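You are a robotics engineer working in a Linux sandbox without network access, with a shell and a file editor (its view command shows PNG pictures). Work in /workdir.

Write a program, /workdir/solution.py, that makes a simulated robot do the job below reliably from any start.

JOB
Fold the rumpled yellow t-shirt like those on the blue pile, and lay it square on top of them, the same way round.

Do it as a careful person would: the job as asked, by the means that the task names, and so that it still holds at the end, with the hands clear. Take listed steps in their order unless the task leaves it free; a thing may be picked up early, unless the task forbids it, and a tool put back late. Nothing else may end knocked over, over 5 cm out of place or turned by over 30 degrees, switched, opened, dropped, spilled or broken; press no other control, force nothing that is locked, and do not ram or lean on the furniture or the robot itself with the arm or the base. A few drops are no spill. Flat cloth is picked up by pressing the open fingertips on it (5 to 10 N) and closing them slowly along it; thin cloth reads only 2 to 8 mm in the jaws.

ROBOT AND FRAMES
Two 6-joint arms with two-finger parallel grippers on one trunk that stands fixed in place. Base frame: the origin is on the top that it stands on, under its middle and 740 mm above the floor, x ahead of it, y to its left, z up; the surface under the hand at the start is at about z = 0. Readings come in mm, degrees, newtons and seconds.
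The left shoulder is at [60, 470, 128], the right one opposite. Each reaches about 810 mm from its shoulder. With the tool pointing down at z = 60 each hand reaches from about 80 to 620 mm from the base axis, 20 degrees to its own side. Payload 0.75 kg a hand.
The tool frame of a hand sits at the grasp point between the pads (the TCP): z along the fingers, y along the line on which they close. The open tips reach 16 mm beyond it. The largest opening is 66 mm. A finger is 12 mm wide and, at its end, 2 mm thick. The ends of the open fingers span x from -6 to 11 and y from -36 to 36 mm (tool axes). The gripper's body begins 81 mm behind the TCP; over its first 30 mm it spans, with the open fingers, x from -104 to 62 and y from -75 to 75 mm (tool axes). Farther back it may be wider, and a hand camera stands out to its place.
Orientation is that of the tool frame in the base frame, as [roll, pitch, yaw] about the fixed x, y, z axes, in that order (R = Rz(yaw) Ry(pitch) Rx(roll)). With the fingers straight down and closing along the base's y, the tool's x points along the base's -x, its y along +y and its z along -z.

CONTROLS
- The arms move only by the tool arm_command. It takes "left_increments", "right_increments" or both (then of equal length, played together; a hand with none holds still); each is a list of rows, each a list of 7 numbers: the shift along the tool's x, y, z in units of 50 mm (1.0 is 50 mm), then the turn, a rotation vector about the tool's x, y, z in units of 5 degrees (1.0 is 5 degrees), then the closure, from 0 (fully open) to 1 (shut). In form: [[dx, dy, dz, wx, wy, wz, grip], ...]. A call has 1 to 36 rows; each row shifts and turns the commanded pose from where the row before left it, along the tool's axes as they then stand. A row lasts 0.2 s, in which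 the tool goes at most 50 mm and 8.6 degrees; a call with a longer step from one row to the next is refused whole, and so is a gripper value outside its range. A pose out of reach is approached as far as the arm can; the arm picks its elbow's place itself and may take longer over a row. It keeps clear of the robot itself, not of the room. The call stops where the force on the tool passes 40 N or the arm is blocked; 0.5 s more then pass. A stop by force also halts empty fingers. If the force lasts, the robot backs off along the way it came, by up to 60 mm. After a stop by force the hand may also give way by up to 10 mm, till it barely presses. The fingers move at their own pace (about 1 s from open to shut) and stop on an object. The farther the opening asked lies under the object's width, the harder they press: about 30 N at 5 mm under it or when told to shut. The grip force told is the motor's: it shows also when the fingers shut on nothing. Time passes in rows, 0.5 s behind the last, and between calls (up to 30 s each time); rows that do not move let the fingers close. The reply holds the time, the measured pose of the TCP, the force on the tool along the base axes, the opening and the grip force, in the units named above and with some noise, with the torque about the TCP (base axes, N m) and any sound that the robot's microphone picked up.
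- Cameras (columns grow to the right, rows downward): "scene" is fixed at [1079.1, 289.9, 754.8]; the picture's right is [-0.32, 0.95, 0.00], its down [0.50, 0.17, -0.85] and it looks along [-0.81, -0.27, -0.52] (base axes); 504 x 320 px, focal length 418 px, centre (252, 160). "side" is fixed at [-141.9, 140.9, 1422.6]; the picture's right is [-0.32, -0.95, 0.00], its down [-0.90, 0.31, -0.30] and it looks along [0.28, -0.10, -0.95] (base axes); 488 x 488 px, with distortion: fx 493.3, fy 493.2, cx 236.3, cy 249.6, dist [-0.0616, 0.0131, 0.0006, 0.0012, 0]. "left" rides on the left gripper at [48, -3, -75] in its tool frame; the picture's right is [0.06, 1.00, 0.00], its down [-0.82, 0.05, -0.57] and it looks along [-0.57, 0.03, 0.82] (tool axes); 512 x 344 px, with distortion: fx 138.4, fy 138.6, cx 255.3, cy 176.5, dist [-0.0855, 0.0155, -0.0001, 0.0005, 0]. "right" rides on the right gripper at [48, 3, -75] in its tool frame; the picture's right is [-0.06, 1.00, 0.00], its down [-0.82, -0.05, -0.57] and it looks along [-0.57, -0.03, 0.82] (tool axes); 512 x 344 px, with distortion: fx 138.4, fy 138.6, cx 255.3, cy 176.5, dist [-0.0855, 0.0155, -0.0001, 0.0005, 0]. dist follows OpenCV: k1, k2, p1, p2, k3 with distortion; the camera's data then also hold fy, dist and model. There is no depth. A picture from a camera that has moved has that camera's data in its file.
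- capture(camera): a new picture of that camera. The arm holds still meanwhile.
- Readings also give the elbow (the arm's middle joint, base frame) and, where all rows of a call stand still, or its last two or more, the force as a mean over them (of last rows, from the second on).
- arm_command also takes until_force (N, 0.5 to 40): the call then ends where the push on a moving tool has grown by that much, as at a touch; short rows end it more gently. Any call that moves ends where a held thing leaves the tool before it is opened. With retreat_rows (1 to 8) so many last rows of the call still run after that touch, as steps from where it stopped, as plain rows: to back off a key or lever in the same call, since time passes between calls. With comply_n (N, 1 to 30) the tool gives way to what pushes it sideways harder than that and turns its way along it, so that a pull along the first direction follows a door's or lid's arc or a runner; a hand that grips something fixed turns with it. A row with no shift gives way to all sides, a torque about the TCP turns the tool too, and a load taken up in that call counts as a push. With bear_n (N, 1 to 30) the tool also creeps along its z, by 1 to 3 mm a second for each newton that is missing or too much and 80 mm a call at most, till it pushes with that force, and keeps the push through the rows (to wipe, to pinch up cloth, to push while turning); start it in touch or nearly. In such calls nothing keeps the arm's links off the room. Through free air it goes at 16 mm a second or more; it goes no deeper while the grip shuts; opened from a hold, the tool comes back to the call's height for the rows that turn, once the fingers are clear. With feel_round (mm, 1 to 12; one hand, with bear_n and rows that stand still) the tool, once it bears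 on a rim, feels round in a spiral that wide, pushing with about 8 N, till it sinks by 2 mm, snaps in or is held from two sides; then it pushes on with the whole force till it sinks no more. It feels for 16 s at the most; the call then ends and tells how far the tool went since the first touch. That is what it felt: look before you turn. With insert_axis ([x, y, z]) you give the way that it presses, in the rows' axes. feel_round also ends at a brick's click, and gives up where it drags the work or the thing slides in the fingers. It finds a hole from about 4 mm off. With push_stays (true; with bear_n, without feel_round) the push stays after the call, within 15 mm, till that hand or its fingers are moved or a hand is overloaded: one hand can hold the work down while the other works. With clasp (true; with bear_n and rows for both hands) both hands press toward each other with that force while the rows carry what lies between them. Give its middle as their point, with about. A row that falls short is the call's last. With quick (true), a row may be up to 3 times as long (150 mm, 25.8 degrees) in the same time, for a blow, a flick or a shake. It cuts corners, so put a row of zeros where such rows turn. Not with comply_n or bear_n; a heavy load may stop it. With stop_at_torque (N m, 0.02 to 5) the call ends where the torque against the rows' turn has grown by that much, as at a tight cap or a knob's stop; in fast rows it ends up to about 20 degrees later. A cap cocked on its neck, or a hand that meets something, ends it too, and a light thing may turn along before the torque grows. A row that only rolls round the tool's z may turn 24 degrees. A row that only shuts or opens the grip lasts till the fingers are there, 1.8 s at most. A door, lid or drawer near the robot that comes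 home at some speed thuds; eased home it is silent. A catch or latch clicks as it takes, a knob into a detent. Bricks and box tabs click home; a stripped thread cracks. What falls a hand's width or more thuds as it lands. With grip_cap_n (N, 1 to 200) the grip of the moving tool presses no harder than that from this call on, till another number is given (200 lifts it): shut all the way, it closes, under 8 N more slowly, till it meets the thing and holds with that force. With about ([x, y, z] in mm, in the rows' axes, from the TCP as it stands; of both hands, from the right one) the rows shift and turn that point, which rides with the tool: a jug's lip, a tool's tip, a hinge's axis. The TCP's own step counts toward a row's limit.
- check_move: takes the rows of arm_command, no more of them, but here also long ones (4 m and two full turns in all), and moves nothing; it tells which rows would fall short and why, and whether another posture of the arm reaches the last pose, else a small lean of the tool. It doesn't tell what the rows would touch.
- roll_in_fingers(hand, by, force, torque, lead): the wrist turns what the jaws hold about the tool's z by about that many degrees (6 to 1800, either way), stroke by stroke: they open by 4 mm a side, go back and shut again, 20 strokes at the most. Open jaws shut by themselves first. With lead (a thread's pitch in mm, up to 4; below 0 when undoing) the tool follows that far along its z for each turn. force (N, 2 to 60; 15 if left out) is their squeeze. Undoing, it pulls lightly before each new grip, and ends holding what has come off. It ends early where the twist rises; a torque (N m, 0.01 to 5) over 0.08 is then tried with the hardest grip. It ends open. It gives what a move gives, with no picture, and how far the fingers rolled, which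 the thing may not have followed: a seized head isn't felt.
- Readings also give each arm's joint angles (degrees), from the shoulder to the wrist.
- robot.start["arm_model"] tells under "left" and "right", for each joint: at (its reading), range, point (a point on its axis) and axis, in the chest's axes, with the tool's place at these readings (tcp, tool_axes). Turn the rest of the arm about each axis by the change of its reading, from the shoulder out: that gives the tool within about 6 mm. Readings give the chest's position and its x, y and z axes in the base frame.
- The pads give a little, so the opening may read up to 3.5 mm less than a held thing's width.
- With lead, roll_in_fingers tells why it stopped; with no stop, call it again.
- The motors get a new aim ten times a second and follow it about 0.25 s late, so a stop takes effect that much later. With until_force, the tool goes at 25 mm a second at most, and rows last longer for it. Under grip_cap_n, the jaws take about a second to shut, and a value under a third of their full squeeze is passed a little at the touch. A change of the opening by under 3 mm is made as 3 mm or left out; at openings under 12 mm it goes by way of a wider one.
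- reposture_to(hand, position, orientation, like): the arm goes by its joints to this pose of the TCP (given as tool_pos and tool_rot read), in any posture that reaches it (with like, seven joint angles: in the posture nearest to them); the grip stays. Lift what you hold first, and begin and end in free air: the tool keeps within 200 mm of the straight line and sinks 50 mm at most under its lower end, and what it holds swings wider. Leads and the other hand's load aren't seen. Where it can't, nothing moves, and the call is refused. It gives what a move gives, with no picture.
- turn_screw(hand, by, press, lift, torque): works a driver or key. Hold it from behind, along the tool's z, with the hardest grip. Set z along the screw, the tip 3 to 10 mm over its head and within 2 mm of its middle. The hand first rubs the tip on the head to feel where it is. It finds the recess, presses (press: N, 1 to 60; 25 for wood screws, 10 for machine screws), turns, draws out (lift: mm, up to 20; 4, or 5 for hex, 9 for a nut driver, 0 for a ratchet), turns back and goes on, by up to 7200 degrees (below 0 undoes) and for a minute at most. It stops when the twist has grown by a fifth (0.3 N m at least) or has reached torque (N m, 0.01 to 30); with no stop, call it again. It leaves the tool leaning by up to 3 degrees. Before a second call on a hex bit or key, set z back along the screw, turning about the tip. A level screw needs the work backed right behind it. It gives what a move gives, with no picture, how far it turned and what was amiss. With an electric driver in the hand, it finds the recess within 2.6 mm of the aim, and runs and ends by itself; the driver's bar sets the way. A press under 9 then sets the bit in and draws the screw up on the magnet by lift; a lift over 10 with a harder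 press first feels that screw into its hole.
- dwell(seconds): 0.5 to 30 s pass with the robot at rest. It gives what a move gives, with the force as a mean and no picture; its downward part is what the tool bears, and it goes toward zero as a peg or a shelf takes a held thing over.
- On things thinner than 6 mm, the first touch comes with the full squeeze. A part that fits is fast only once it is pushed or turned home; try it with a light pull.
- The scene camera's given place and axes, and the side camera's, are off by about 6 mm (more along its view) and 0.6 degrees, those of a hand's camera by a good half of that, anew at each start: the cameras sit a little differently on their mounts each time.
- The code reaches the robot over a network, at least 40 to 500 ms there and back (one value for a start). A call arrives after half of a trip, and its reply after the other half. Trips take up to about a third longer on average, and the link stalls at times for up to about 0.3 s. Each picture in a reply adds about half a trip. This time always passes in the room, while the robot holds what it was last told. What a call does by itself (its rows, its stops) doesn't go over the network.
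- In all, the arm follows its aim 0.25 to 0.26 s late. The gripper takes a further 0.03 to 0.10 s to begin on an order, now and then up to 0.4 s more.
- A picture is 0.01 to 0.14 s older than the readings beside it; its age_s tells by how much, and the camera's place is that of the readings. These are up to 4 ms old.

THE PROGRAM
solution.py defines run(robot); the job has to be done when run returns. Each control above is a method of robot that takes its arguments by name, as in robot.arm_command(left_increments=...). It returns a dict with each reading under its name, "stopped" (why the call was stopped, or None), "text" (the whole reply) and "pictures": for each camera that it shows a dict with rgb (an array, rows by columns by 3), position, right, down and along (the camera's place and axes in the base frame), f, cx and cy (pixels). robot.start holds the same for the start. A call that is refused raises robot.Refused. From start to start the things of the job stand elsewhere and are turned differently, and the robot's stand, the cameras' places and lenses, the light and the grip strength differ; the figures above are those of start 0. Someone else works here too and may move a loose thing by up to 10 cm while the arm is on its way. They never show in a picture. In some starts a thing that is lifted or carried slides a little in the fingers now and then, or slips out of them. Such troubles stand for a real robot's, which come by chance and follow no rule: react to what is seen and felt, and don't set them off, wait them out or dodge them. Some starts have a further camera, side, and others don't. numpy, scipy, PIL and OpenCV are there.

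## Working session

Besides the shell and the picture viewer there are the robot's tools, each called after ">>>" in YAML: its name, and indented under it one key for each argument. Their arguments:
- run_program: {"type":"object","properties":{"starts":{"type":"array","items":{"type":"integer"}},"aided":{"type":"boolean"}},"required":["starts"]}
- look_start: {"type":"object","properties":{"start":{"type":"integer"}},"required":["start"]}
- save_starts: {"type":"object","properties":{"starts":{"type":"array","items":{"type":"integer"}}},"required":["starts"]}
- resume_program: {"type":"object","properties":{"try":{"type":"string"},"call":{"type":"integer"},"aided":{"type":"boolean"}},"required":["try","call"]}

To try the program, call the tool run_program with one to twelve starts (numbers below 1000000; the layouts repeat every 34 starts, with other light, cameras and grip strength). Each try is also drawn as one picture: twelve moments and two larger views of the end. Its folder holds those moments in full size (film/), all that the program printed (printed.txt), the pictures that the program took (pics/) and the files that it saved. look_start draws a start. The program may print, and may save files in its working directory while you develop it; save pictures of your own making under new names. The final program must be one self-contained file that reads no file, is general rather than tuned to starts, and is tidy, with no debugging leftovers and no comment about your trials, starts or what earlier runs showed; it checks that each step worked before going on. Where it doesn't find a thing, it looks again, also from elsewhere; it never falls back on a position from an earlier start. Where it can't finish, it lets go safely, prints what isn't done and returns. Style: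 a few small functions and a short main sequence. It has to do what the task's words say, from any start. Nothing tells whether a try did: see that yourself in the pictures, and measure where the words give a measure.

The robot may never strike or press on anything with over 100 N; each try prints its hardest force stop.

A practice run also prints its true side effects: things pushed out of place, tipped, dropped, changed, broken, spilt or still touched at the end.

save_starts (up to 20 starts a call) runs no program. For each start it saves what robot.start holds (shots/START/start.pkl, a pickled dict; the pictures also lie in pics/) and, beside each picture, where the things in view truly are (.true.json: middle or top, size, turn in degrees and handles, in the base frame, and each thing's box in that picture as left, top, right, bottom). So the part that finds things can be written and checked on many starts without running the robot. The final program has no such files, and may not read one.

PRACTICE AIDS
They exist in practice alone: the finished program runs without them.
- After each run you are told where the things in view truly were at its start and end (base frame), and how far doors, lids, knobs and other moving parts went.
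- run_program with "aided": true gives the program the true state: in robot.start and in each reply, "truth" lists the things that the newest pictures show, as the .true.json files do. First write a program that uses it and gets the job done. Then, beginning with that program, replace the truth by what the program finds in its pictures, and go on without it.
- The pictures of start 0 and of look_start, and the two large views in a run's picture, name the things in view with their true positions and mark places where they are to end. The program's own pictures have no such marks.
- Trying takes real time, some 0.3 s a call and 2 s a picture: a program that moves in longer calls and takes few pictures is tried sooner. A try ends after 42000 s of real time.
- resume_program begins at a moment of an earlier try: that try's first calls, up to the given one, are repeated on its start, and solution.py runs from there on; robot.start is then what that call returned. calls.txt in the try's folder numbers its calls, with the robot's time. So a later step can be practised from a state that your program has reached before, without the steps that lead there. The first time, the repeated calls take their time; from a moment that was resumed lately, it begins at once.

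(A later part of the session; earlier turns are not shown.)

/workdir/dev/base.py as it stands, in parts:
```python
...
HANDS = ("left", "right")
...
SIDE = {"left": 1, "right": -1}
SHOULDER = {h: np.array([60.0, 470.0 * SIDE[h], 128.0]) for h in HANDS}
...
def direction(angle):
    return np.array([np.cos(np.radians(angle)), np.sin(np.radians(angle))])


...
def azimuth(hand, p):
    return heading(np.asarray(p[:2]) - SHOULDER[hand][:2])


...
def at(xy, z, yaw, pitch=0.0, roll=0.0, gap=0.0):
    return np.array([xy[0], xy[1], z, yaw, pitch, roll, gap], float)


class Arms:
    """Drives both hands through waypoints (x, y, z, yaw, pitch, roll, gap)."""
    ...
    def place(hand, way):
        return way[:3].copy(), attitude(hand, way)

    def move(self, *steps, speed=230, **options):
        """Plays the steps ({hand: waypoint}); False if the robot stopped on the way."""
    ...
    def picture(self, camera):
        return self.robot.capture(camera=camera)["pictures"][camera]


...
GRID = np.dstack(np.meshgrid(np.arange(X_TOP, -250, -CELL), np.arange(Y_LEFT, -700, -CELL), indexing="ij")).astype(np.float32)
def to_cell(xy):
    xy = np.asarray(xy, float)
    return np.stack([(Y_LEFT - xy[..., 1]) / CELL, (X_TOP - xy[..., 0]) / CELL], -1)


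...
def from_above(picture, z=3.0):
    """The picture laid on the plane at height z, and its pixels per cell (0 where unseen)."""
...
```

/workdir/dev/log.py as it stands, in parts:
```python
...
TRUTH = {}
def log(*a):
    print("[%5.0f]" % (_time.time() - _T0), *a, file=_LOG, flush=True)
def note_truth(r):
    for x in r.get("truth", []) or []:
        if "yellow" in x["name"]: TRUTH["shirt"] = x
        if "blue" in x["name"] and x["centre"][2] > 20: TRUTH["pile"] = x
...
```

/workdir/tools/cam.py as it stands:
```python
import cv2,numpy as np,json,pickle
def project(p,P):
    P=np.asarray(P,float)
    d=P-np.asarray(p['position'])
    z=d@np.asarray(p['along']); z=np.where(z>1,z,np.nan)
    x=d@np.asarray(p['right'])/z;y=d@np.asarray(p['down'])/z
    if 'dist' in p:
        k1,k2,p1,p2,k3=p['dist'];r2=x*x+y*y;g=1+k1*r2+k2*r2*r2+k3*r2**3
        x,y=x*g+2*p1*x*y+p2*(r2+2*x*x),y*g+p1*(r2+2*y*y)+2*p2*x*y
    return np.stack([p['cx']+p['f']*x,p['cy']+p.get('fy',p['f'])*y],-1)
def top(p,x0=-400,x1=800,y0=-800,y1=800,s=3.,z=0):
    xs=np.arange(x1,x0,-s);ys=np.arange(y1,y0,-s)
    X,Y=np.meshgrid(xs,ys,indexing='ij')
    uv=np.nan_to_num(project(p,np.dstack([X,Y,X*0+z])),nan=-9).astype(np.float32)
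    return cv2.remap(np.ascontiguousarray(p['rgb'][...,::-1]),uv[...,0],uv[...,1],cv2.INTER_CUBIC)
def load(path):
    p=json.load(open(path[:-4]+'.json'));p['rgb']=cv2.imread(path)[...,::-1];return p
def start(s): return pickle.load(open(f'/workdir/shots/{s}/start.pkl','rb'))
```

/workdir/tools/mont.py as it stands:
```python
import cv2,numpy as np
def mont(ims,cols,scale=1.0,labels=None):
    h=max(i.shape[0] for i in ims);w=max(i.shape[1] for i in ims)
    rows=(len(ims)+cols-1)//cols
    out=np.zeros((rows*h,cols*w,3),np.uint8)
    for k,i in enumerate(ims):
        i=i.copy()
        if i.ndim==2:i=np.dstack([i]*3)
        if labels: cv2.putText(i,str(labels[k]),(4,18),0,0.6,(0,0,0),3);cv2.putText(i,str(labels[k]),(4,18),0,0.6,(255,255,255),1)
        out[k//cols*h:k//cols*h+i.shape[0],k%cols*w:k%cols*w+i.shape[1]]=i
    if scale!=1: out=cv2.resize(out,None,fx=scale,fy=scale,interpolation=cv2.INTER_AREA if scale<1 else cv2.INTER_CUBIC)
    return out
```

```bash
cd /workdir; for d in runs/006*; do tail -1 $d/log.txt | cut -c1-60; done; cat runs/006_start4/log.txt | cut -c1-230; cat > tools/dm.py <<'E'
import sys,glob,cv2,numpy as np
sys.path.insert(0,'/workdir/tools')
from mont import mont
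# dm.py run starts pattern cols scale
run=sys.argv[1];starts=sys.argv[2].split(',');pat=sys.argv[3];cols=int(sys.argv[4]);sc=float(sys.argv[5])
if starts==['all']: starts=sorted([d.split('start')[1] for d in glob.glob(f'/workdir/runs/{run}_start*')],key=int)
S=[];L=[]
for s in starts:
    fs=sorted(sum([glob.glob(f'/workdir/runs/{run}_start{s}/d*{p}*.jpg') for p in pat.split(',')],[]))
    for f in fs:
        im=cv2.imread(f)
        if im.shape[:2]==(525,700): im=im[60:430,110:590]
        S.append(im);L.append(s+' '+f.split('/')[-1][1:-4])
cv2.imwrite('/workdir/view/a.png',mont(S,cols,sc,L))
E
python3 tools/dm.py 006 2,4,5,6,9,1 tail,diag,flat 4 0.8
```

```text
[ 1530] truth [[437.0, 8.0, 2.0], [137.0, 37.0, 2.0], [242.0
[ 1629] truth [[380.0, 117.0, 2.0], [351.0, -54.0, 13.0], [5


[ 1303] truth [[453.0, -117.0, 2.0], [398.0, 185.0, 2.0], [1
[ 1591] truth [[481.0, 96.0, 2.0], [369.0, -167.0, 1.0], [13
[ 1668] truth [[439.0, -77.0, 8.0], [409.0, 241.0, 7.0], [12
[ 1583] truth [[451.0, 67.0, 13.0], [420.0, -233.0, 4.0], [1
[ 1703] truth [[376.0, -305.0, 2.0], [411.0, -326.0, 39.0], 
[ 1608] truth [[430.0, -87.0, 2.0], [400.0, 235.0, 2.0], [12
[ 1706] truth [[463.0, -104.0, 6.0], [405.0, 217.0, 5.0], [1
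[ 1486] truth [[349.0, 242.0, 28.0], [92.0, 188.0, 2.0], [33
[    1] t=1.9 | l [373, 472, 398] e[-1, 2, -2] w66.0 F[-1, -1, -2] | r [374, -468, 397] e[0, 2, -3] w66.0 F[-1, 0, -3]  
[    5] t=4.8 | l [279, 252, 401] e[-3, 4, 1] w66.0 F[-2, 3, -6] | r [278, -249, 396] e[-4, -1, -4] w66.0 F[-3, -3, -6]  
[    9] t=7.5 | l [85, 161, 397] e[-3, 4, -3] w66.0 F[0, 4, -6] | r [83, -158, 392] e[-5, -1, -8] w66.0 F[1, -5, -5]  
[   12] t=9.6 | l [186, 196, 399] e[-2, -1, -1] w66.0 F[2, -3, 5] | r [184, -195, 398] e[-4, 2, -2] w66.0 F[2, 3, 4]  
[   14] truth [[313.0, 51.0, 2.0], [343.0, 137.0, 2.0], [335.0, 178.0, 1.0], [259.0, 11.0, 1.0]] [206.0, 180.0, 2.0] 0.2 73.0
[  276] t=20.6 | l [291, 100, 50] e[0, -1, 5] w7.7 F[-1, 2, 1]  
[  373] t=24.9 | l [245, -32, 509] e[5, -2, -11] w7.3 F[2, 0, 0] | r [203, -100, 324] e[1, -2, -6] w66.0 F[-2, -7, -5]  
[  468] t=29.2 | l [237, 302, 170] e[-3, -1, 0] w7.0 F[3, -4, 1]  
[  474] truth [[267.0, 256.0, 10.0], [241.0, 320.0, 66.0], [278.0, 265.0, 2.0], [263.0, 42.0, 7.0]] [189.0, 141.0, 7.0] 0.25 177.0
[  538] t=32.6 | r [286, 60, 18] e[2, -2, 1] w49.7 F[-3, -10, 5]  
[  797] t=45.4 | r [279, 64, 19] e[-5, 2, 2] w6.8 F[-1, 1, 7]  
[  797] pinched {'right': 6.8}
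[  849] t=48.1 | l [238, 343, 267] e[-2, 1, -3] w66.0 F[-1, 0, -4] | r [286, 58, 59] e[1, -3, -18] w2.9 F[4, 12, -1]  
[  926] t=52.7 | l [201, 102, 327] e[-1, 4, -3] w66.0 F[-1, 6, -5] | r [239, 10, 650] e[-1, 10, -10] w2.9 F[2, 7, 7]  
[  995] t=57.0 | r [237, -313, 336] e[-3, 0, 6] w2.9 F[2, 3, 3]  
[ 1000] truth [[241.0, -280.0, 9.0], [260.0, -86.0, 2.0], [216.0, -167.0, 1.0], [226.0, -334.0, 323.0]] [294.0, -327.0, 71.0] 0.23 332.0
[ 1056] t=60.3 | l [258, -93, 14] e[5, 5, -2] w49.5 F[-3, 9, 2]  
[ 1121] t=63.7 | l [253, -100, 15] e[-1, -2, -2] w3.3 F[0, -3, 7]  
[ 1121] pinched {'left': 3.3}
[ 1182] t=67.2 | l [350, 270, 408] e[1, 3, -12] w3.3 F[-1, 0, -3] | r [436, -160, 419] e[-4, 3, -1] w2.9 F[-7, -5, -8]  
[ 1198] t=68.2 | l [348, 284, 413] e[2, 2, -7] w3.3 F[5, -4, 7] | r [446, -171, 415] e[3, 6, -5] w2.9 F[6, 7, 9]  
[ 1211] t=69.1 | l [345, 298, 412] e[3, 2, -8] w3.3 F[6, -4, 6] | r [447, -183, 415] e[1, 10, -5] w2.9 F[7, 7, 7]  
[ 1225] t=70.2 | l [342, 309, 411] e[3, -2, -9] w3.3 F[5, -5, 7] | r [449, -196, 411] e[-1, 11, -9] w2.9 F[-1, 2, -3]  
[ 1236] t=71.1 | l [340, 320, 411] e[3, -6, -9] w3.3 F[6, -7, 7] | r [448, -205, 414] e[-5, 17, -6] w2.9 F[-3, 3, -5]  
[ 1308] t=75.8 | l [141, 261, 37] e[7, -3, -3] w3.3 F[2, -3, 3] | r [247, -261, 41] e[1, 3, 1] w2.9 F[3, 7, -1]  
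[ 1347] t=79.6 | l [187, 201, 386] e[-1, 4, -14] w66.0 F[-2, 2, -5] | r [188, -196, 399] e[0, 1, -1] w65.8 F[-1, -3, -4]  
[ 1349] truth [[335.0, 25.0, 9.0], [183.0, 165.0, 2.0], [364.0, 141.0, 1.0], [250.0, -305.0, 12.0]] [421.0, -105.0, 5.0] 0.6 39.0
[ 1357] t=83.6 | l [364, 122, 16] e[5, 0, -1] w51.5 F[2, -2, 9] | r [248, -286, 23] e[0, -1, 6] w49.5 F[0, 1, 2]  
[ 1497] t=91.9 | l [359, 118, 16] e[0, -4, 0] w7.0 F[-2, 0, 7] | r [249, -286, 17] e[1, -1, 0] w3.3 F[2, 2, 6]  
[ 1497] pinched {'left': 7.0, 'right': 3.3}
[ 1554] t=95.9 | l [348, 235, 489] e[4, -2, -11] w3.3 F[2, -1, -1] | r [424, -148, 489] e[-3, 6, -11] w3.1 F[6, 5, 8]  
[ 1568] t=96.8 | l [345, 253, 490] e[5, -4, -10] w3.3 F[0, -1, -3] | r [430, -168, 491] e[-1, 6, -9] w3.1 F[6, 5, 7]  
[ 1579] t=97.8 | l [342, 269, 494] e[5, -3, -6] w3.3 F[3, -5, 8] | r [433, -178, 487] e[-2, 10, -13] w3.3 F[3, 5, 2]  
[ 1591] t=98.7 | l [338, 280, 491] e[4, -7, -9] w3.3 F[-1, -4, -7] | r [430, -188, 489] e[-7, 15, -11] w3.3 F[5, 9, 8]  
[ 1650] t=104.2 | l [131, 226, 39] e[10, -4, -1] w3.3 F[2, -6, 1] | r [221, -240, 36] e[0, -2, -4] w3.3 F[3, 7, -1]  
[ 1666] t=108.0 | l [190, 202, 392] e[2, 4, -8] w65.8 F[-2, 3, -4] | r [184, -202, 395] e[-3, -5, -5] w66.0 F[-1, -3, -5]  
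[ 1668] truth [[439.0, -77.0, 8.0], [409.0, 241.0, 7.0], [124.0, 252.0, 1.0], [193.0, -187.0, 14.0]] [250.0, 50.0, 6.0] 0.69 32.0
```

View /workdir/view/a.png

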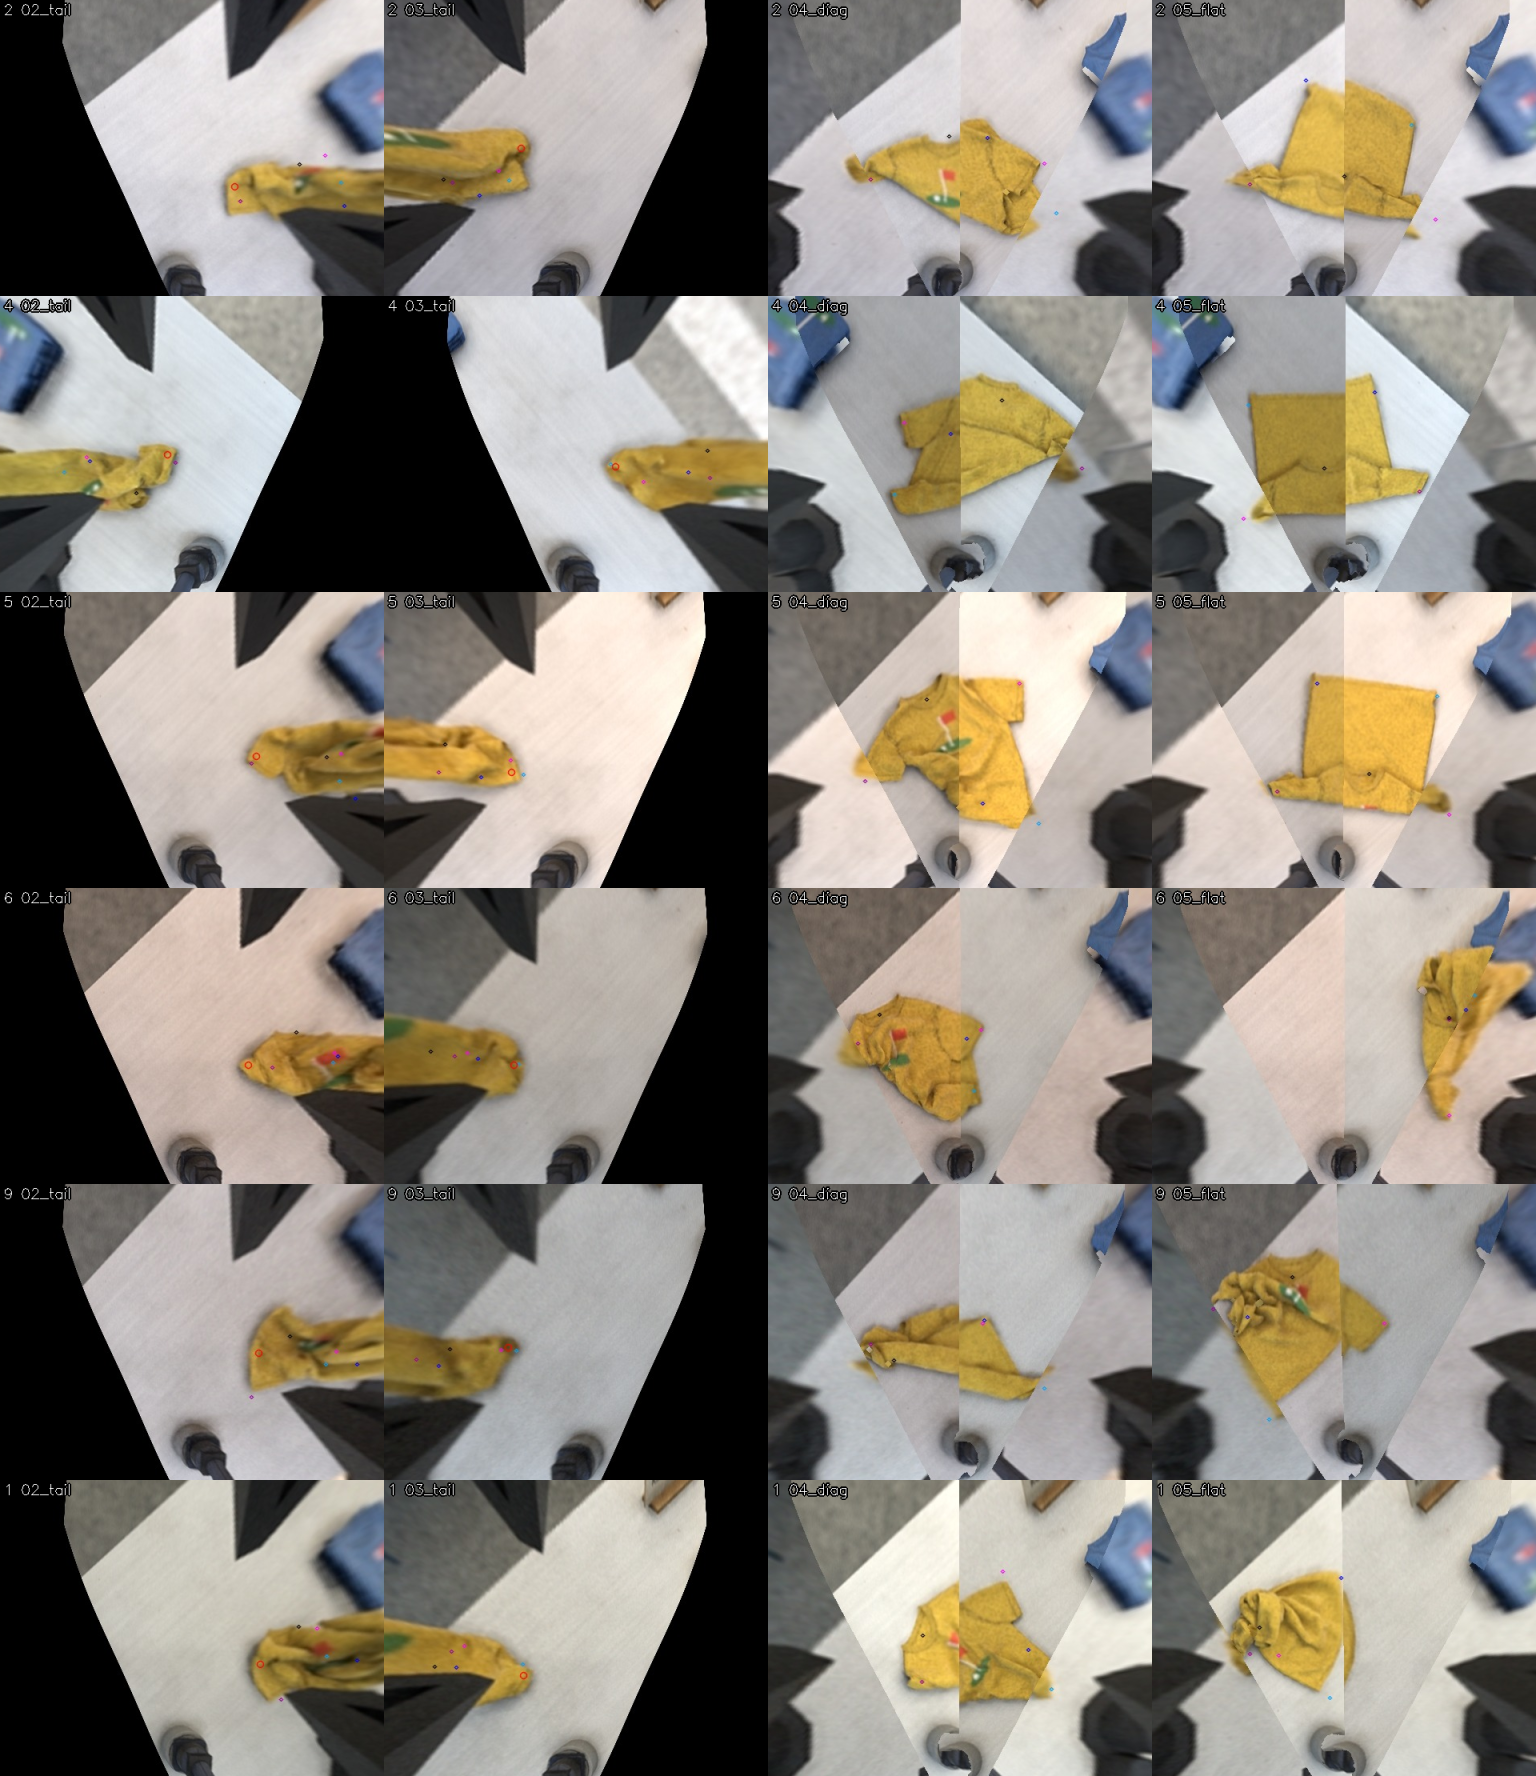

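```bash
cd /workdir; cat runs/006_start4/calls.txt | awk '{printf "%s:%s:%s ", $1,$2,substr($4,1,3)}'; echo; for s in 6 11 1; do echo == $s; tail -n +6 runs/006_start$s/log.txt | cut -c1-300 | grep -v truth | grep -E "stop|pinch|short|left|\['" ; done
```

```text
1:1.9:arm 2:2.1:cap 3:2.5:cap 4:4.8:arm 5:5.0:cap 6:5.4:cap 7:7.5:arm 8:7.7:cap 9:8.1:cap 10:9.6:arm 11:9.8:cap 12:10.2:cap 13:20.6:arm 14:24.9:arm 15:25.2:cap 16:29.2:arm 17:29.5:cap 18:32.6:arm 19:45.4:arm 20:48.1:arm 21:52.7:arm 22:52.9:cap 23:57.0:arm 24:57.2:cap 25:60.3:arm 26:63.7:arm 27:67.2:arm 28:68.2:arm 29:69.1:arm 30:70.2:arm 31:71.1:arm 32:71.4:cap 33:75.8:arm 34:79.6:arm 35:79.8:cap 36:80.2:cap 37:83.6:arm 38:91.9:arm 39:95.9:arm 40:96.8:arm 41:97.8:arm 42:98.7:arm 43:98.9:cap 44:104.2:arm 45:108.0:arm 46:108.2:cap 47:108.6:cap 
== 6
[  817] pinched {'left': 7.3}
[ 1107] pinched {'right': 4.6}
[ 1551] pinched {'left': 8.1, 'right': 2.7}
[ 1611] t=85.2 | l [429, 150, 492] e[2, -4, -8] w0.0 F[2, -2, 4] | r [344, -233, 492] e[0, 4, -8] w2.7 F[1, 0, 1] stopped in row 16 (left hand): the held thing left the tool; the commanded pose is now the measured one 
== 11
[  646] pinched {'right': 2.5}
[  986] pinched {'left': 0.0}
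    pinch(arms, g)
  File "solution.py", line 281, in pinch
== 1
[  568] pinched {'left': 2.5}
[  949] pinched {'right': 6.8}
[ 1302] pinched {'left': 4.3, 'right': 3.2}
```

View /workdir/runs/006_start5/film.png

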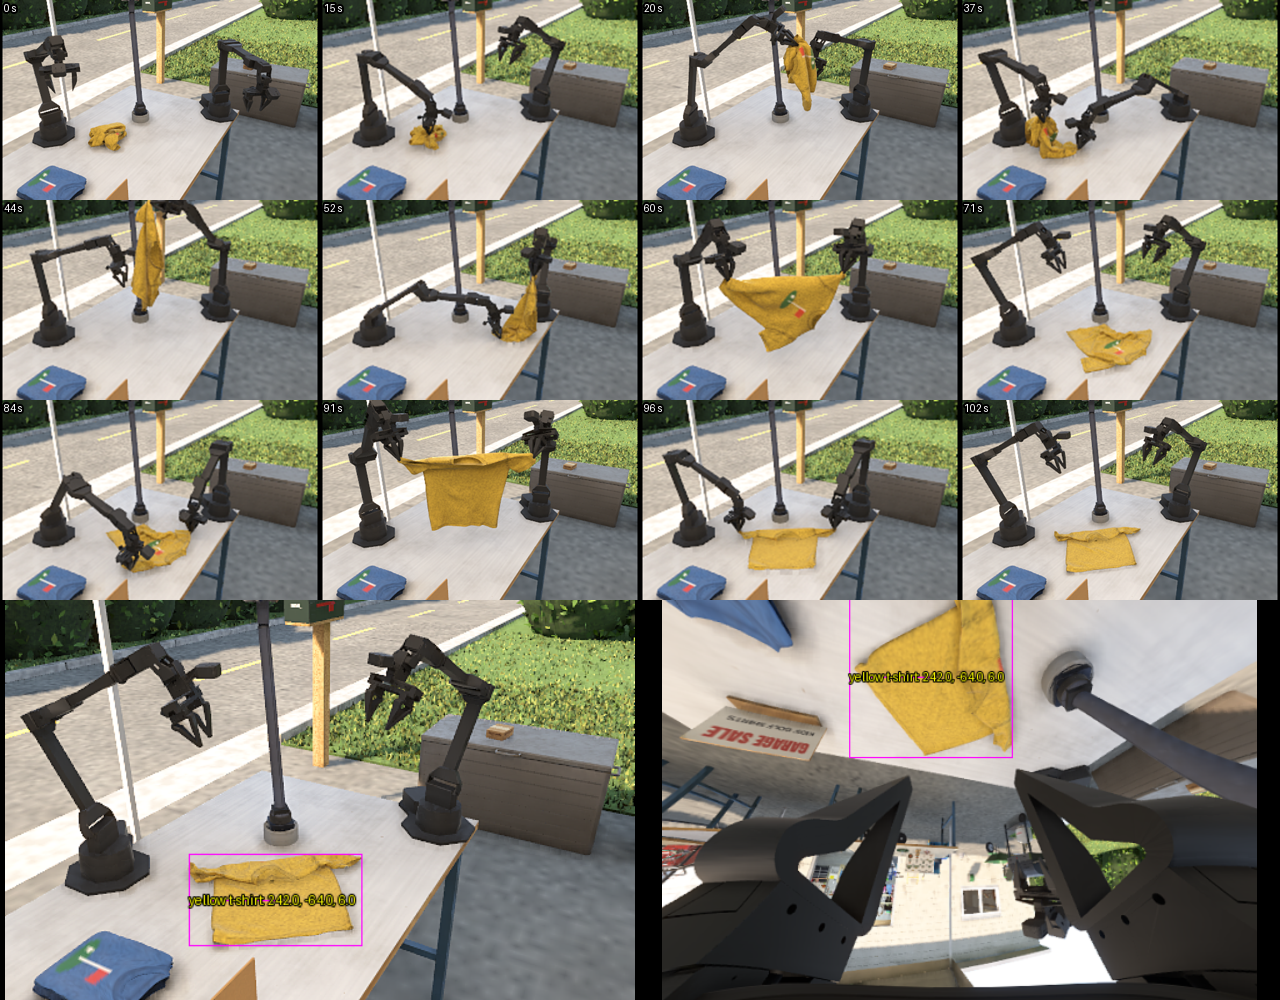

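```bash
cd /workdir
cat > dev/exp2.py <<'E'

def ask(arms, goals):
    k = {}
    for h, ws in goals.items():
        p, R = arms.aim[h]; rows = []
        for w in ws:
            q, Q = arms.place(h, w)
            rows.append(np.r_[R.inv().apply(q - p) / 50, (R.inv() * Q).as_rotvec(degrees=True) / 5, 0.5].tolist()); p, R = q, Q
        k[h + "_increments"] = rows
    t = arms.robot.check_move(**k)["text"]
    return t if "short" in t and "no row" not in t else "ok"

def run(robot):
    try: main(robot)
    except Exception: log(_tb.format_exc()); print("crash")

def main(robot):
    arms = Arms(robot)
    arms.move({"left": at((300, 200), 200, -60), "right": at((400, -450), 250, 0)})
    for y in (100, 0, -100, -180):
        for dyaw in (0, 90):
            res = []
            for x in (200, 170, 150, 130, 110, 90, 70):
                try: t = ask(arms, {"left": [at((230, y), 100, -75 + dyaw), at((x, y), 17, azimuth("left", (x, y)) + dyaw)]})
                except ValueError: t = "unreach"
                if t != "ok": res.append((x, t[:200])); break
            log("mast", y, dyaw, res)
    for r in (260, 230, 200, 170, 140):
        p = SHOULDER["left"][:2] + r * direction(-70)
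        log("base", r, ask(arms, {"left": [at(p, 17, -70)]})[:200])
    for yaw, pitch, roll in ((90, 0, 0), (90, 20, 0), (90, 35, 0), (0, 0, 0), (0, 0, 20), (0, 0, -20), (45, 20, 0)):
        res = []
        for half in (150, 130, 110, 95, 80, 65, 50):
            t = ask(arms, {h: [at((300, SIDE[h] * 200), 100, -SIDE[h] * yaw, pitch, SIDE[h] * roll), at((300, SIDE[h] * half), 17, -SIDE[h] * yaw, pitch, SIDE[h] * roll)] for h in HANDS})
            if t != "ok": res.append((half, t[:200])); break
        log("pair", yaw, pitch, roll, res)
    for x in (250, 200, 150, 100):
        log("high", x, ask(arms, {"left": [at((x, 0), 660, -70)]})[:200])
    # camera errors: the pile seen from many poses
    note_truth(robot.start)
    c = np.array(TRUTH["pile"]["centre"][:2]); h = "left" if c[1] > 0 else "right"
    arms.move({"left": at((350, 400), 300, 0), "right": at((350, -400), 300, 0)})
    for pitch, z, dyaw in ((0, 330, 0), (0, 200, 0), (0, 120, 0), (0, 200, 60), (0, 200, -60), (20, 400, 0), (20, 200, 0), (35, 300, 0), (-15, 170, 0), (0, 200, 0)):
        yaw = azimuth(h, c) + dyaw
        arms.move({h: at(c - direction(yaw) * ((z - 40) * np.tan(np.radians(pitch + 3)) - 20), z, yaw, pitch, gap=66)})
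        arms.picture(h); log("view", pitch, z, dyaw)
    log("pile", TRUTH["pile"])
E
cat dev/base.py dev/log.py dev/exp2.py > solution.py
```

```text
(no output)
```

>>> run_program:
  starts: [1,7,11,13,17]
  aided: true

```text
start 1: the program ran to its end; ended at 40 s after 132 calls; force stops 0; side effects: none; picture: runs/007_start1/film.png
truly, at the start (base frame, mm): yellow t-shirt middle [166.0, -180.0, 28.0], its own corners (two of the hem, then the upper outer ends) [[127.0, -233.0, 2.0], [219.0, -236.0, 2.0], [255.0, -217.0, 1.0], [73.0, -192.0, 1.0]], the middle of its top edge [220.0, -93.0, 2.0], 20% lying open; folded blue t-shirt middle [485.0, -441.0, 31.0], turned -44.0 degrees; folded blue t-shirt middle [491.0, -448.0, 10.0], turned -46.0 degrees
truly, at the end (base frame, mm): yellow t-shirt middle [166.0, -180.0, 28.0], its own corners (two of the hem, then the upper outer ends) [[127.0, -233.0, 2.0], [219.0, -236.0, 2.0], [255.0, -217.0, 1.0], [73.0, -192.0, 1.0]], the middle of its top edge [220.0, -93.0, 2.0], 20% lying open; folded blue t-shirt middle [485.0, -441.0, 31.0], turned -44.0 degrees; folded blue t-shirt middle [491.0, -448.0, 10.0], turned -46.0 degrees; sale sign middle [728.0, -262.0, 71.0], turned -45.0 degrees

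start 7: the program ran to its end; ended at 94 s after 132 calls; force stops 0; side effects: none; picture: runs/007_start7/film.png
truly, at the start (base frame, mm): yellow t-shirt middle [284.0, 148.0, 28.0], its own corners (two of the hem, then the upper outer ends) [[325.0, 97.0, 2.0], [353.0, 184.0, 2.0], [344.0, 224.0, 1.0], [272.0, 55.0, 1.0]], the middle of its top edge [215.0, 223.0, 2.0], 21% lying open; folded blue t-shirt middle [512.0, 414.0, 31.0], turned 46.0 degrees; folded blue t-shirt middle [518.0, 420.0, 10.0], turned 44.0 degrees; sale sign middle [332.0, 658.0, 71.0], turned 45.0 degrees
truly, at the end (base frame, mm): yellow t-shirt middle [284.0, 148.0, 28.0], its own corners (two of the hem, then the upper outer ends) [[325.0, 97.0, 2.0], [353.0, 184.0, 2.0], [344.0, 224.0, 1.0], [272.0, 55.0, 1.0]], the middle of its top edge [215.0, 223.0, 2.0], 21% lying open; folded blue t-shirt middle [512.0, 414.0, 31.0], turned 46.0 degrees; folded blue t-shirt middle [518.0, 420.0, 10.0], turned 44.0 degrees; sale sign middle [332.0, 658.0, 71.0], turned 45.0 degrees

start 11: the program ran to its end; ended at 39 s after 133 calls; force stops 0; side effects: none; picture: runs/007_start11/film.png
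truly, at the start (base frame, mm): yellow t-shirt middle [278.0, 112.0, 28.0], its own corners (two of the hem, then the upper outer ends) [[317.0, 60.0, 2.0], [348.0, 146.0, 2.0], [341.0, 186.0, 1.0], [262.0, 20.0, 1.0]], the middle of its top edge [212.0, 190.0, 2.0], 20% lying open; folded blue t-shirt middle [512.0, 414.0, 31.0], turned 46.0 degrees; folded blue t-shirt middle [518.0, 420.0, 10.0], turned 44.0 degrees; sale sign middle [332.0, 658.0, 71.0], turned 45.0 degrees
truly, at the end (base frame, mm): yellow t-shirt middle [278.0, 112.0, 28.0], its own corners (two of the hem, then the upper outer ends) [[317.0, 60.0, 2.0], [348.0, 146.0, 2.0], [341.0, 186.0, 1.0], [262.0, 20.0, 1.0]], the middle of its top edge [212.0, 190.0, 2.0], 20% lying open; folded blue t-shirt middle [512.0, 414.0, 31.0], turned 46.0 degrees; folded blue t-shirt middle [518.0, 420.0, 10.0], turned 44.0 degrees; sale sign middle [332.0, 658.0, 71.0], turned 45.0 degrees

start 13: the program ran to its end; ended at 29 s after 133 calls; force stops 0; side effects: none; picture: runs/007_start13/film.png
truly, at the start (base frame, mm): yellow t-shirt middle [167.0, -79.0, 28.0], its own corners (two of the hem, then the upper outer ends) [[109.0, -109.0, 2.0], [190.0, -154.0, 2.0], [230.0, -153.0, 1.0], [79.0, -49.0, 1.0]], the middle of its top edge [254.0, -26.0, 2.0], 20% lying open; folded blue t-shirt middle [415.0, -370.0, 31.0], turned -44.0 degrees; folded blue t-shirt middle [420.0, -377.0, 10.0], turned -46.0 degrees
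truly, at the end (base frame, mm): yellow t-shirt middle [167.0, -79.0, 28.0], its own corners (two of the hem, then the upper outer ends) [[109.0, -109.0, 2.0], [190.0, -154.0, 2.0], [230.0, -153.0, 1.0], [79.0, -49.0, 1.0]], the middle of its top edge [254.0, -26.0, 2.0], 20% lying open; folded blue t-shirt middle [415.0, -370.0, 31.0], turned -44.0 degrees; folded blue t-shirt middle [420.0, -377.0, 10.0], turned -46.0 degrees; sale sign middle [658.0, -191.0, 71.0], turned -45.0 degrees

start 17: the program ran to its end; ended at 55 s after 132 calls; force stops 0; side effects: none; picture: runs/007_start17/film.png
truly, at the start (base frame, mm): yellow t-shirt middle [202.0, 60.0, 28.0], its own corners (two of the hem, then the upper outer ends) [[222.0, -2.0, 2.0], [278.0, 71.0, 2.0], [284.0, 111.0, 1.0], [158.0, -23.0, 1.0]], the middle of its top edge [162.0, 154.0, 2.0], 20% lying open; folded blue t-shirt middle [441.0, 344.0, 31.0], turned 46.0 degrees; folded blue t-shirt middle [448.0, 349.0, 10.0], turned 44.0 degrees; sale sign middle [262.0, 587.0, 71.0], turned 45.0 degrees
truly, at the end (base frame, mm): yellow t-shirt middle [202.0, 60.0, 28.0], its own corners (two of the hem, then the upper outer ends) [[222.0, -2.0, 2.0], [278.0, 71.0, 2.0], [284.0, 111.0, 1.0], [158.0, -23.0, 1.0]], the middle of its top edge [162.0, 154.0, 2.0], 20% lying open; folded blue t-shirt middle [441.0, 344.0, 31.0], turned 46.0 degrees; folded blue t-shirt middle [448.0, 349.0, 10.0], turned 44.0 degrees; sale sign middle [262.0, 587.0, 71.0], turned 45.0 degrees
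```

```bash
cd /workdir; d=$(ls -d runs/*_start7 | tail -1); echo $d; grep -v "view\|t=" $d/log.txt | cut -c1-260
```

```text
runs/007_start7
[    4] mast 100 0 []
[    7] mast 100 90 []
[    9] mast 0 0 [(90, "left hand would fall short: row 2 (row 2: the arm would meet the robot's body; short by 6.0 mm and 0.0 degrees; no clear posture reaches the last pose from here; it does with the tool turned by [-1.0,")]
[   12] mast 0 90 [(70, "left hand would fall short: row 2 (row 2: the arm would meet the robot's body; short by 10.0 mm and 1.0 degrees; no clear posture reaches the last pose from here; it does with the tool turned by [-11.")]
[   14] mast -100 0 []
[   17] mast -100 90 []
[   20] mast -180 0 []
[   22] mast -180 90 []
[   23] base 260 ok
[   23] base 230 ok
[   24] base 200 ok
[   24] base 170 ok
[   24] base 140 left hand would fall short: row 1 (row 1: the arm would meet the robot's body; short by 3.0 mm and 0.0 degrees; another posture of the arm reaches the last pose)
[   28] pair 90 0 0 [(50, 'left hand would fall short: row 2 (row 2: the arm would meet the other arm; short by 12.0 mm and 0.0 degrees; another posture of the arm reaches the last pose)\nright hand would fall short: row 2 (row ')]
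[   30] pair 90 20 0 []
[   33] pair 90 35 0 []
[   36] pair 0 0 0 []
[   38] pair 0 0 20 [(95, 'left hand would fall short: row 2 (row 2: the arm would meet the other arm; short by 4.0 mm and 0.0 degrees; another posture of the arm reaches the last pose)')]
[   40] pair 0 0 -20 []
[   45] pair 45 20 0 []
[   45] high 250 ok
[   46] high 200 ok
[   46] high 150 ok
[   46] high 100 ok
[   71] pile {'name': 'folded blue t-shirt', 'centre': [512.0, 414.0, 31.0], 'size': [189.0, 229.0, 21.0], 'yaw': 46.0, 'tilt': 0, 'foot_top_z': [21.0, 42.0]}
```

```bash
cd /workdir; cat > tools/e1.py <<'E'
import sys,glob;sys.path.insert(0,'tools')
from cam import load
exec(open('dev/base.py').read())
P={1:(485,-441,-44),7:(512,414,46),11:(512,414,46),13:(415,-370,-44),17:(441,344,46)}
V=((0, 330, 0), (0, 200, 0), (0, 120, 0), (0, 200, 60), (0, 200, -60), (20, 400, 0), (20, 200, 0), (35, 300, 0), (-15, 170, 0), (0, 200, 0))
print(V)
ims=[]
for s,(x,y,a) in P.items():
    fs=[f for f in sorted(glob.glob(f'runs/007_start{s}/pics/*.png')) if '/000' not in f]
    out=[]
    for f in fs:
        p=load(f);top,w=from_above(p,41.)
        t=top.astype(float);near=np.hypot(GRID[...,0]-x,GRID[...,1]-y)<110
        red=(t[...,0]>1.5*t[...,1])&(t[...,0]>90)&near
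        q=GRID[red].mean(0)-[x,y] if red.any() else np.zeros(2)
        out.append((round(q@direction(a)),round(q@direction(a+90))))
        c=to_cell([x,y]).astype(int)
        if s in(7,13):
            M=cv2.getRotationMatrix2D((float(c[0]),float(c[1])),-(a+90),2);M[:,2]+=150-c
            im=cv2.warpAffine(top[...,::-1].copy(),M,(300,300),flags=cv2.INTER_CUBIC);cv2.rectangle(im,(55,35),(245,265),(0,0,255),1);ims.append(im)
    print(s,out)
from mont import mont
cv2.imwrite('view/a.png',mont(ims,5))
E
python3 tools/e1.py
```

```text
((0, 330, 0), (0, 200, 0), (0, 120, 0), (0, 200, 60), (0, 200, -60), (20, 400, 0), (20, 200, 0), (35, 300, 0), (-15, 170, 0), (0, 200, 0))
1 [(9, -1), (13, -4), (16, -7), (15, 0), (8, -4), (0, 0), (11, -8), (0, -7), (16, -4), (13, -4)]
7 [(16, -12), (16, -8), (16, -7), (19, -10), (17, -5), (14, -10), (15, -6), (12, -7), (18, -10), (17, -8)]
11 [(8, -16), (11, -10), (13, -7), (11, -11), (11, -9), (-1, -16), (10, -7), (1, -9), (14, -11), (11, -10)]
13 [(25, -14), (23, -11), (21, -10), (26, -11), (21, -10), (24, -18), (20, -14), (23, -21), (23, -10), (23, -12)]
17 [(15, -5), (17, -4), (19, -3), (15, -4), (19, -6), (11, -3), (17, -1), (11, 1), (19, -6), (18, -4)]
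```

View /workdir/view/a.png

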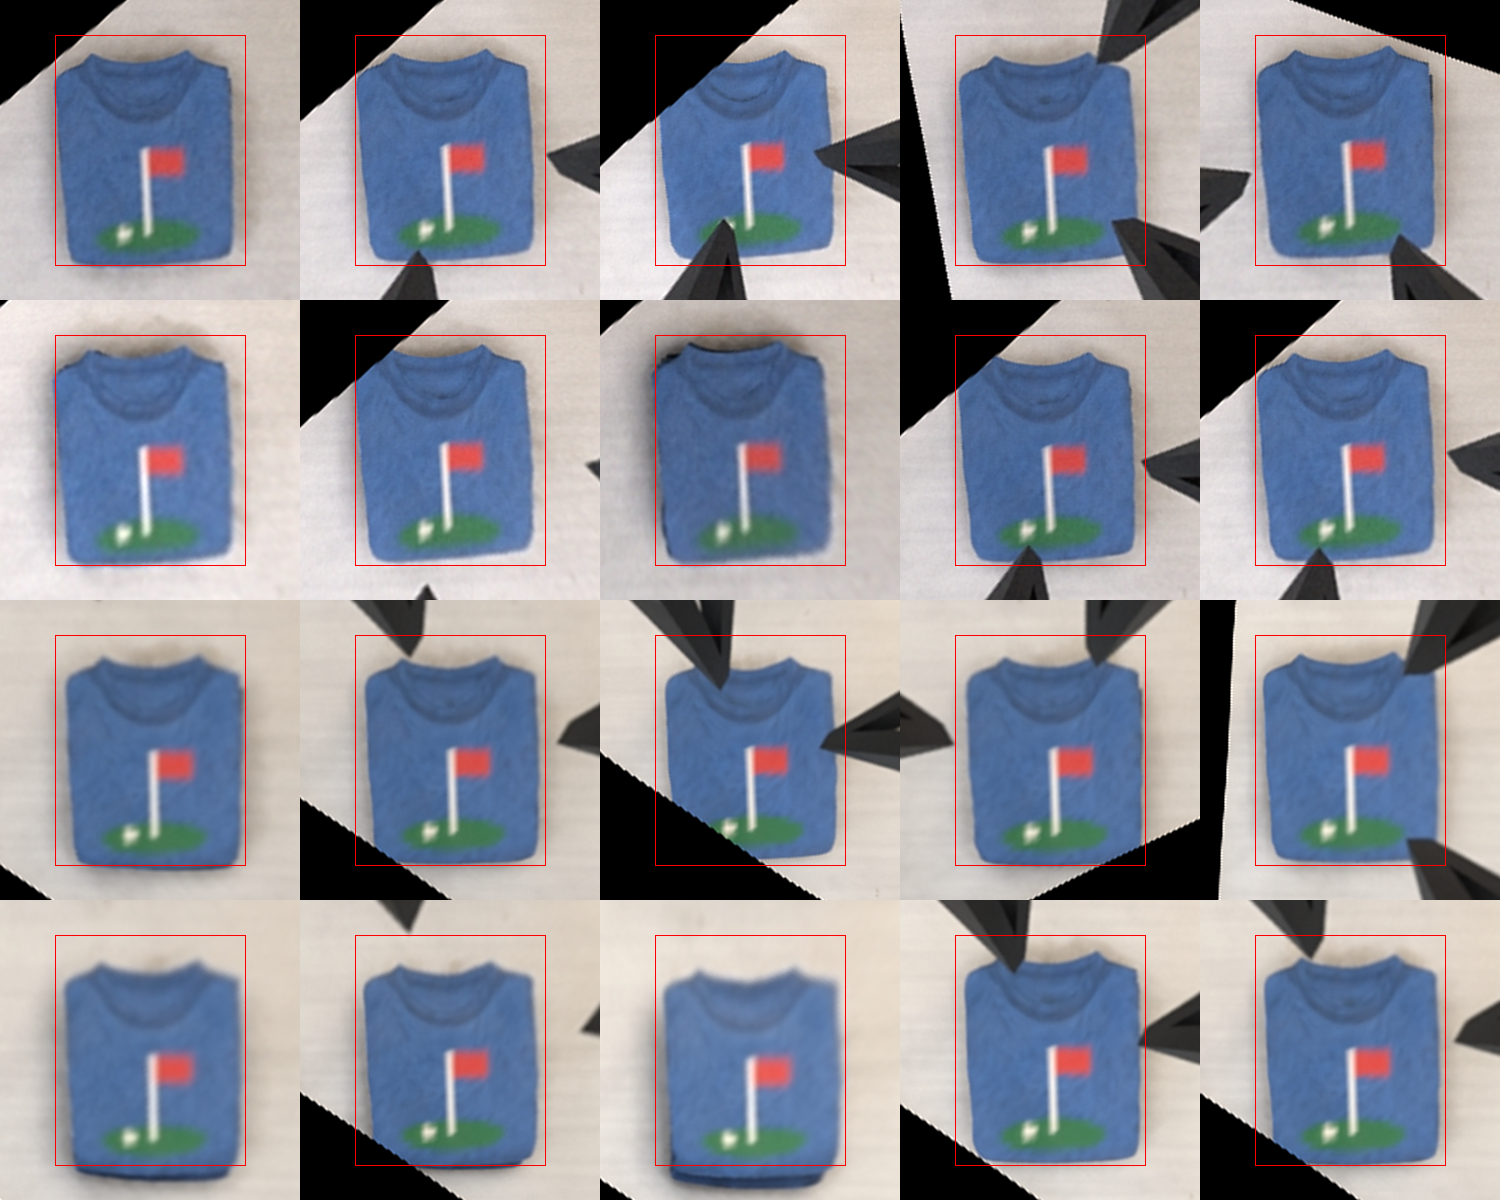

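```bash
cd /workdir; cat > tools/e2.py <<'E'
import numpy as np,itertools
S={1:np.array([60,470.]),-1:np.array([60,-470.])}
def d(a): return np.array([np.cos(np.radians(a)),np.sin(np.radians(a))])
def seg(p,a,b):
    ab=b-a;t=np.clip(((p-a)*ab).sum(-1)/(ab*ab).sum(-1),0,1);return np.linalg.norm(a+t[...,None]*ab-p,axis=-1)
def pair(p,q,rmax):
    best=None
    for L,R in((p,q),(q,p)):
        rl=np.linalg.norm(L-S[1],axis=-1);rr=np.linalg.norm(R-S[-1],axis=-1)
        O=np.zeros(2);A=np.broadcast_to(S[1],L.shape);B=np.broadcast_to(S[-1],L.shape)
        s=np.min([rmax-rl,rmax-rr,rl-170,rr-170,np.linalg.norm(L,axis=-1)-110,np.linalg.norm(R,axis=-1)-110,seg(O,A,L)-65,seg(O,B,R)-65,L[...,0]-60,R[...,0]-60,seg(L,B,R)-150,seg(R,A,L)-150],0)
        yield s
def box(p,c,a,h):
    q=np.abs(np.stack([(p-c)@d(a),(p-c)@d(a+90)],-1))-h
    return np.linalg.norm(np.maximum(q,0),axis=-1)+np.minimum(q.max(-1),0)
LAY={'A':((485,-441),-45,45,461),'A2':((414,-370),-45,45,461),'A3':((521,-476),-45,45,461),'B':((512,414),45,-45,420),'B2':((441,344),45,-45,420),'C':((119,209),90,0,500),'C2':((219,209),90,0,600)}
X,Y=np.meshgrid(np.arange(150,450,10.),np.arange(-300,300,10.));C=np.stack([X.ravel(),Y.ravel()],1)
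for name,(pc,pa,ea,ed) in LAY.items():
    out=[]
    for th in range(-180,180,15):
        a,n=d(th),d(th+90);P=lambda u,v:C+u*a+v*n
        def free(p): return np.min([ed-p@d(ea),box(p,np.array(pc),pa,np.array([95,115])),np.linalg.norm(p,axis=-1)-48,np.linalg.norm(p-S[1],axis=-1)-110,np.linalg.norm(p-S[-1],axis=-1)-110],0)
        body=np.min([free(P(u,v)) for u in np.linspace(-218,190,9) for v in(-158,-80,0,80,158)]+[free(P(218,v)) for v in(-60,0,60)],0)
        slv=np.min([free(P(u,v)) for u,v in((130,250),(130,-250),(50,210),(50,-210))],0)+30
        s0=list(pair(P(240,143),P(240,-143),715));s1=list(pair(P(-200,143),P(-200,-143),710))
        lay=np.maximum(np.minimum(s0[0],s1[0]),np.minimum(s0[1],s1[1]))
        f=[]
        for s in(1,-1):
            s0=list(pair(P(-190,s*143),P(165,s*143),660));s1=list(pair(P(-190,s*40),P(165,s*40),700))
            f.append(np.maximum(np.minimum(s0[0],s1[0]),np.minimum(s0[1],s1[1])))
        tot=np.min([body,slv,lay,*f],0);k=tot.argmax()
        nolay=np.min([body,slv,*f],0).max()
        out.append(f'{th}:{tot[k]:.0f}@{C[k,0]:.0f},{C[k,1]:.0f}' + (f'(nolay {nolay:.0f})' if abs(th)==90 else ''))
    print(name,' '.join(out))
E
python3 tools/e2.py
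```

```text
A -180:1@310,-40 -165:-26@310,0 -150:-45@340,20 -135:-14@320,-20 -120:6@320,-60 -105:0@270,-40 -90:-8@200,-10(nolay 58) -75:-5@250,60 -60:-3@290,70 -45:-13@310,30 -30:-17@290,-60 -15:16@320,-50 0:10@310,-30 15:-4@300,10 30:-17@290,60 45:-13@310,-30 60:0@300,-80 75:2@260,-80 90:-8@200,10(nolay 53) 105:-5@260,40 120:-11@300,20 135:-14@320,20 150:-19@320,-80 165:1@330,-40
A2 -180:1@310,-40 -165:-26@310,0 -150:-45@340,20 -135:-14@320,-20 -120:-1@310,-50 -105:0@270,-40 -90:-8@200,-10(nolay 32) -75:-5@250,60 -60:-3@290,70 -45:-13@310,30 -30:-17@290,-60 -15:8@310,-30 0:4@320,-30 15:-4@300,10 30:-17@290,60 45:-13@310,-30 60:-4@290,-70 75:-6@250,-60 90:-8@200,10(nolay 31) 105:-5@260,40 120:-11@300,20 135:-14@320,20 150:-32@350,-50 165:1@330,-40
A3 -180:1@310,-40 -165:-26@310,0 -150:-45@340,20 -135:-14@320,-20 -120:6@320,-60 -105:0@270,-40 -90:-8@200,-10(nolay 58) -75:-5@250,60 -60:-3@290,70 -45:-13@310,30 -30:-17@290,-60 -15:16@320,-50 0:10@310,-30 15:-4@300,10 30:-17@290,60 45:-13@310,-30 60:0@300,-80 75:2@260,-80 90:-8@200,10(nolay 54) 105:-5@260,40 120:-11@300,20 135:-14@320,20 150:-19@320,-80 165:1@330,-40
B -180:-16@290,50 -165:-9@320,100 -150:-19@320,80 -135:-26@310,-10 -120:-24@280,0 -105:-15@250,-10 -90:-8@200,-10(nolay 36) -75:2@260,80 -60:0@300,80 -45:-13@310,30 -30:-35@270,-50 -15:-21@280,10 0:-5@300,50 15:9@300,80 30:-17@290,60 45:-26@280,-40 60:-15@270,-50 75:-20@230,-40 90:-8@200,10(nolay 38) 105:-3@270,50 120:-1@310,80 135:-14@320,20 150:-59@330,10 165:-46@290,10
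B2 -180:-16@290,50 -165:-21@310,40 -150:-46@340,20 -135:-26@310,-10 -120:-24@280,0 -105:-15@250,-10 -90:-8@200,-10(nolay 18) -75:-5@250,60 -60:-4@290,70 -45:-13@310,30 -30:-35@270,-50 -15:-21@280,10 0:-10@290,30 15:-15@290,30 30:-17@290,60 45:-26@280,-40 60:-15@270,-50 75:-20@230,-40 90:-8@200,10(nolay 20) 105:-3@270,50 120:-15@290,30 135:-14@320,20 150:-59@330,10 165:-46@290,10
C -180:-28@310,-60 -165:-46@290,30 -150:-58@290,60 -135:-51@280,-100 -120:-26@280,-130 -105:-21@310,-70 -90:-54@150,-50(nolay 16) -75:-58@240,-20 -60:-50@240,-30 -45:-46@300,-10 -30:-35@270,-100 -15:-10@280,-110 0:-10@290,-50 15:-16@290,-10 30:-35@290,40 45:-26@280,-70 60:-22@270,-140 75:-16@250,-100 90:-25@270,-60(nolay 6) 105:-47@220,-50 120:-40@270,-40 135:-56@290,-10 150:-58@290,-150 165:-41@290,-130
C2 -180:-20@280,-60 -165:-27@330,-20 -150:-50@340,20 -135:-29@340,-20 -120:-23@340,-90 -105:-37@230,-80 -90:-54@150,-50(nolay 37) -75:-67@250,-30 -60:-66@240,-50 -45:-63@240,-90 -30:-35@270,-100 -15:1@300,-100 0:-4@300,-40 15:-22@370,0 30:-41@340,20 45:-35@320,-30 60:-11@280,-120 75:-16@250,-100 90:-34@170,-70(nolay 30) 105:-53@210,-60 120:-55@260,-50 135:-44@330,-40 150:-28@320,-90 165:-21@310,-110
```

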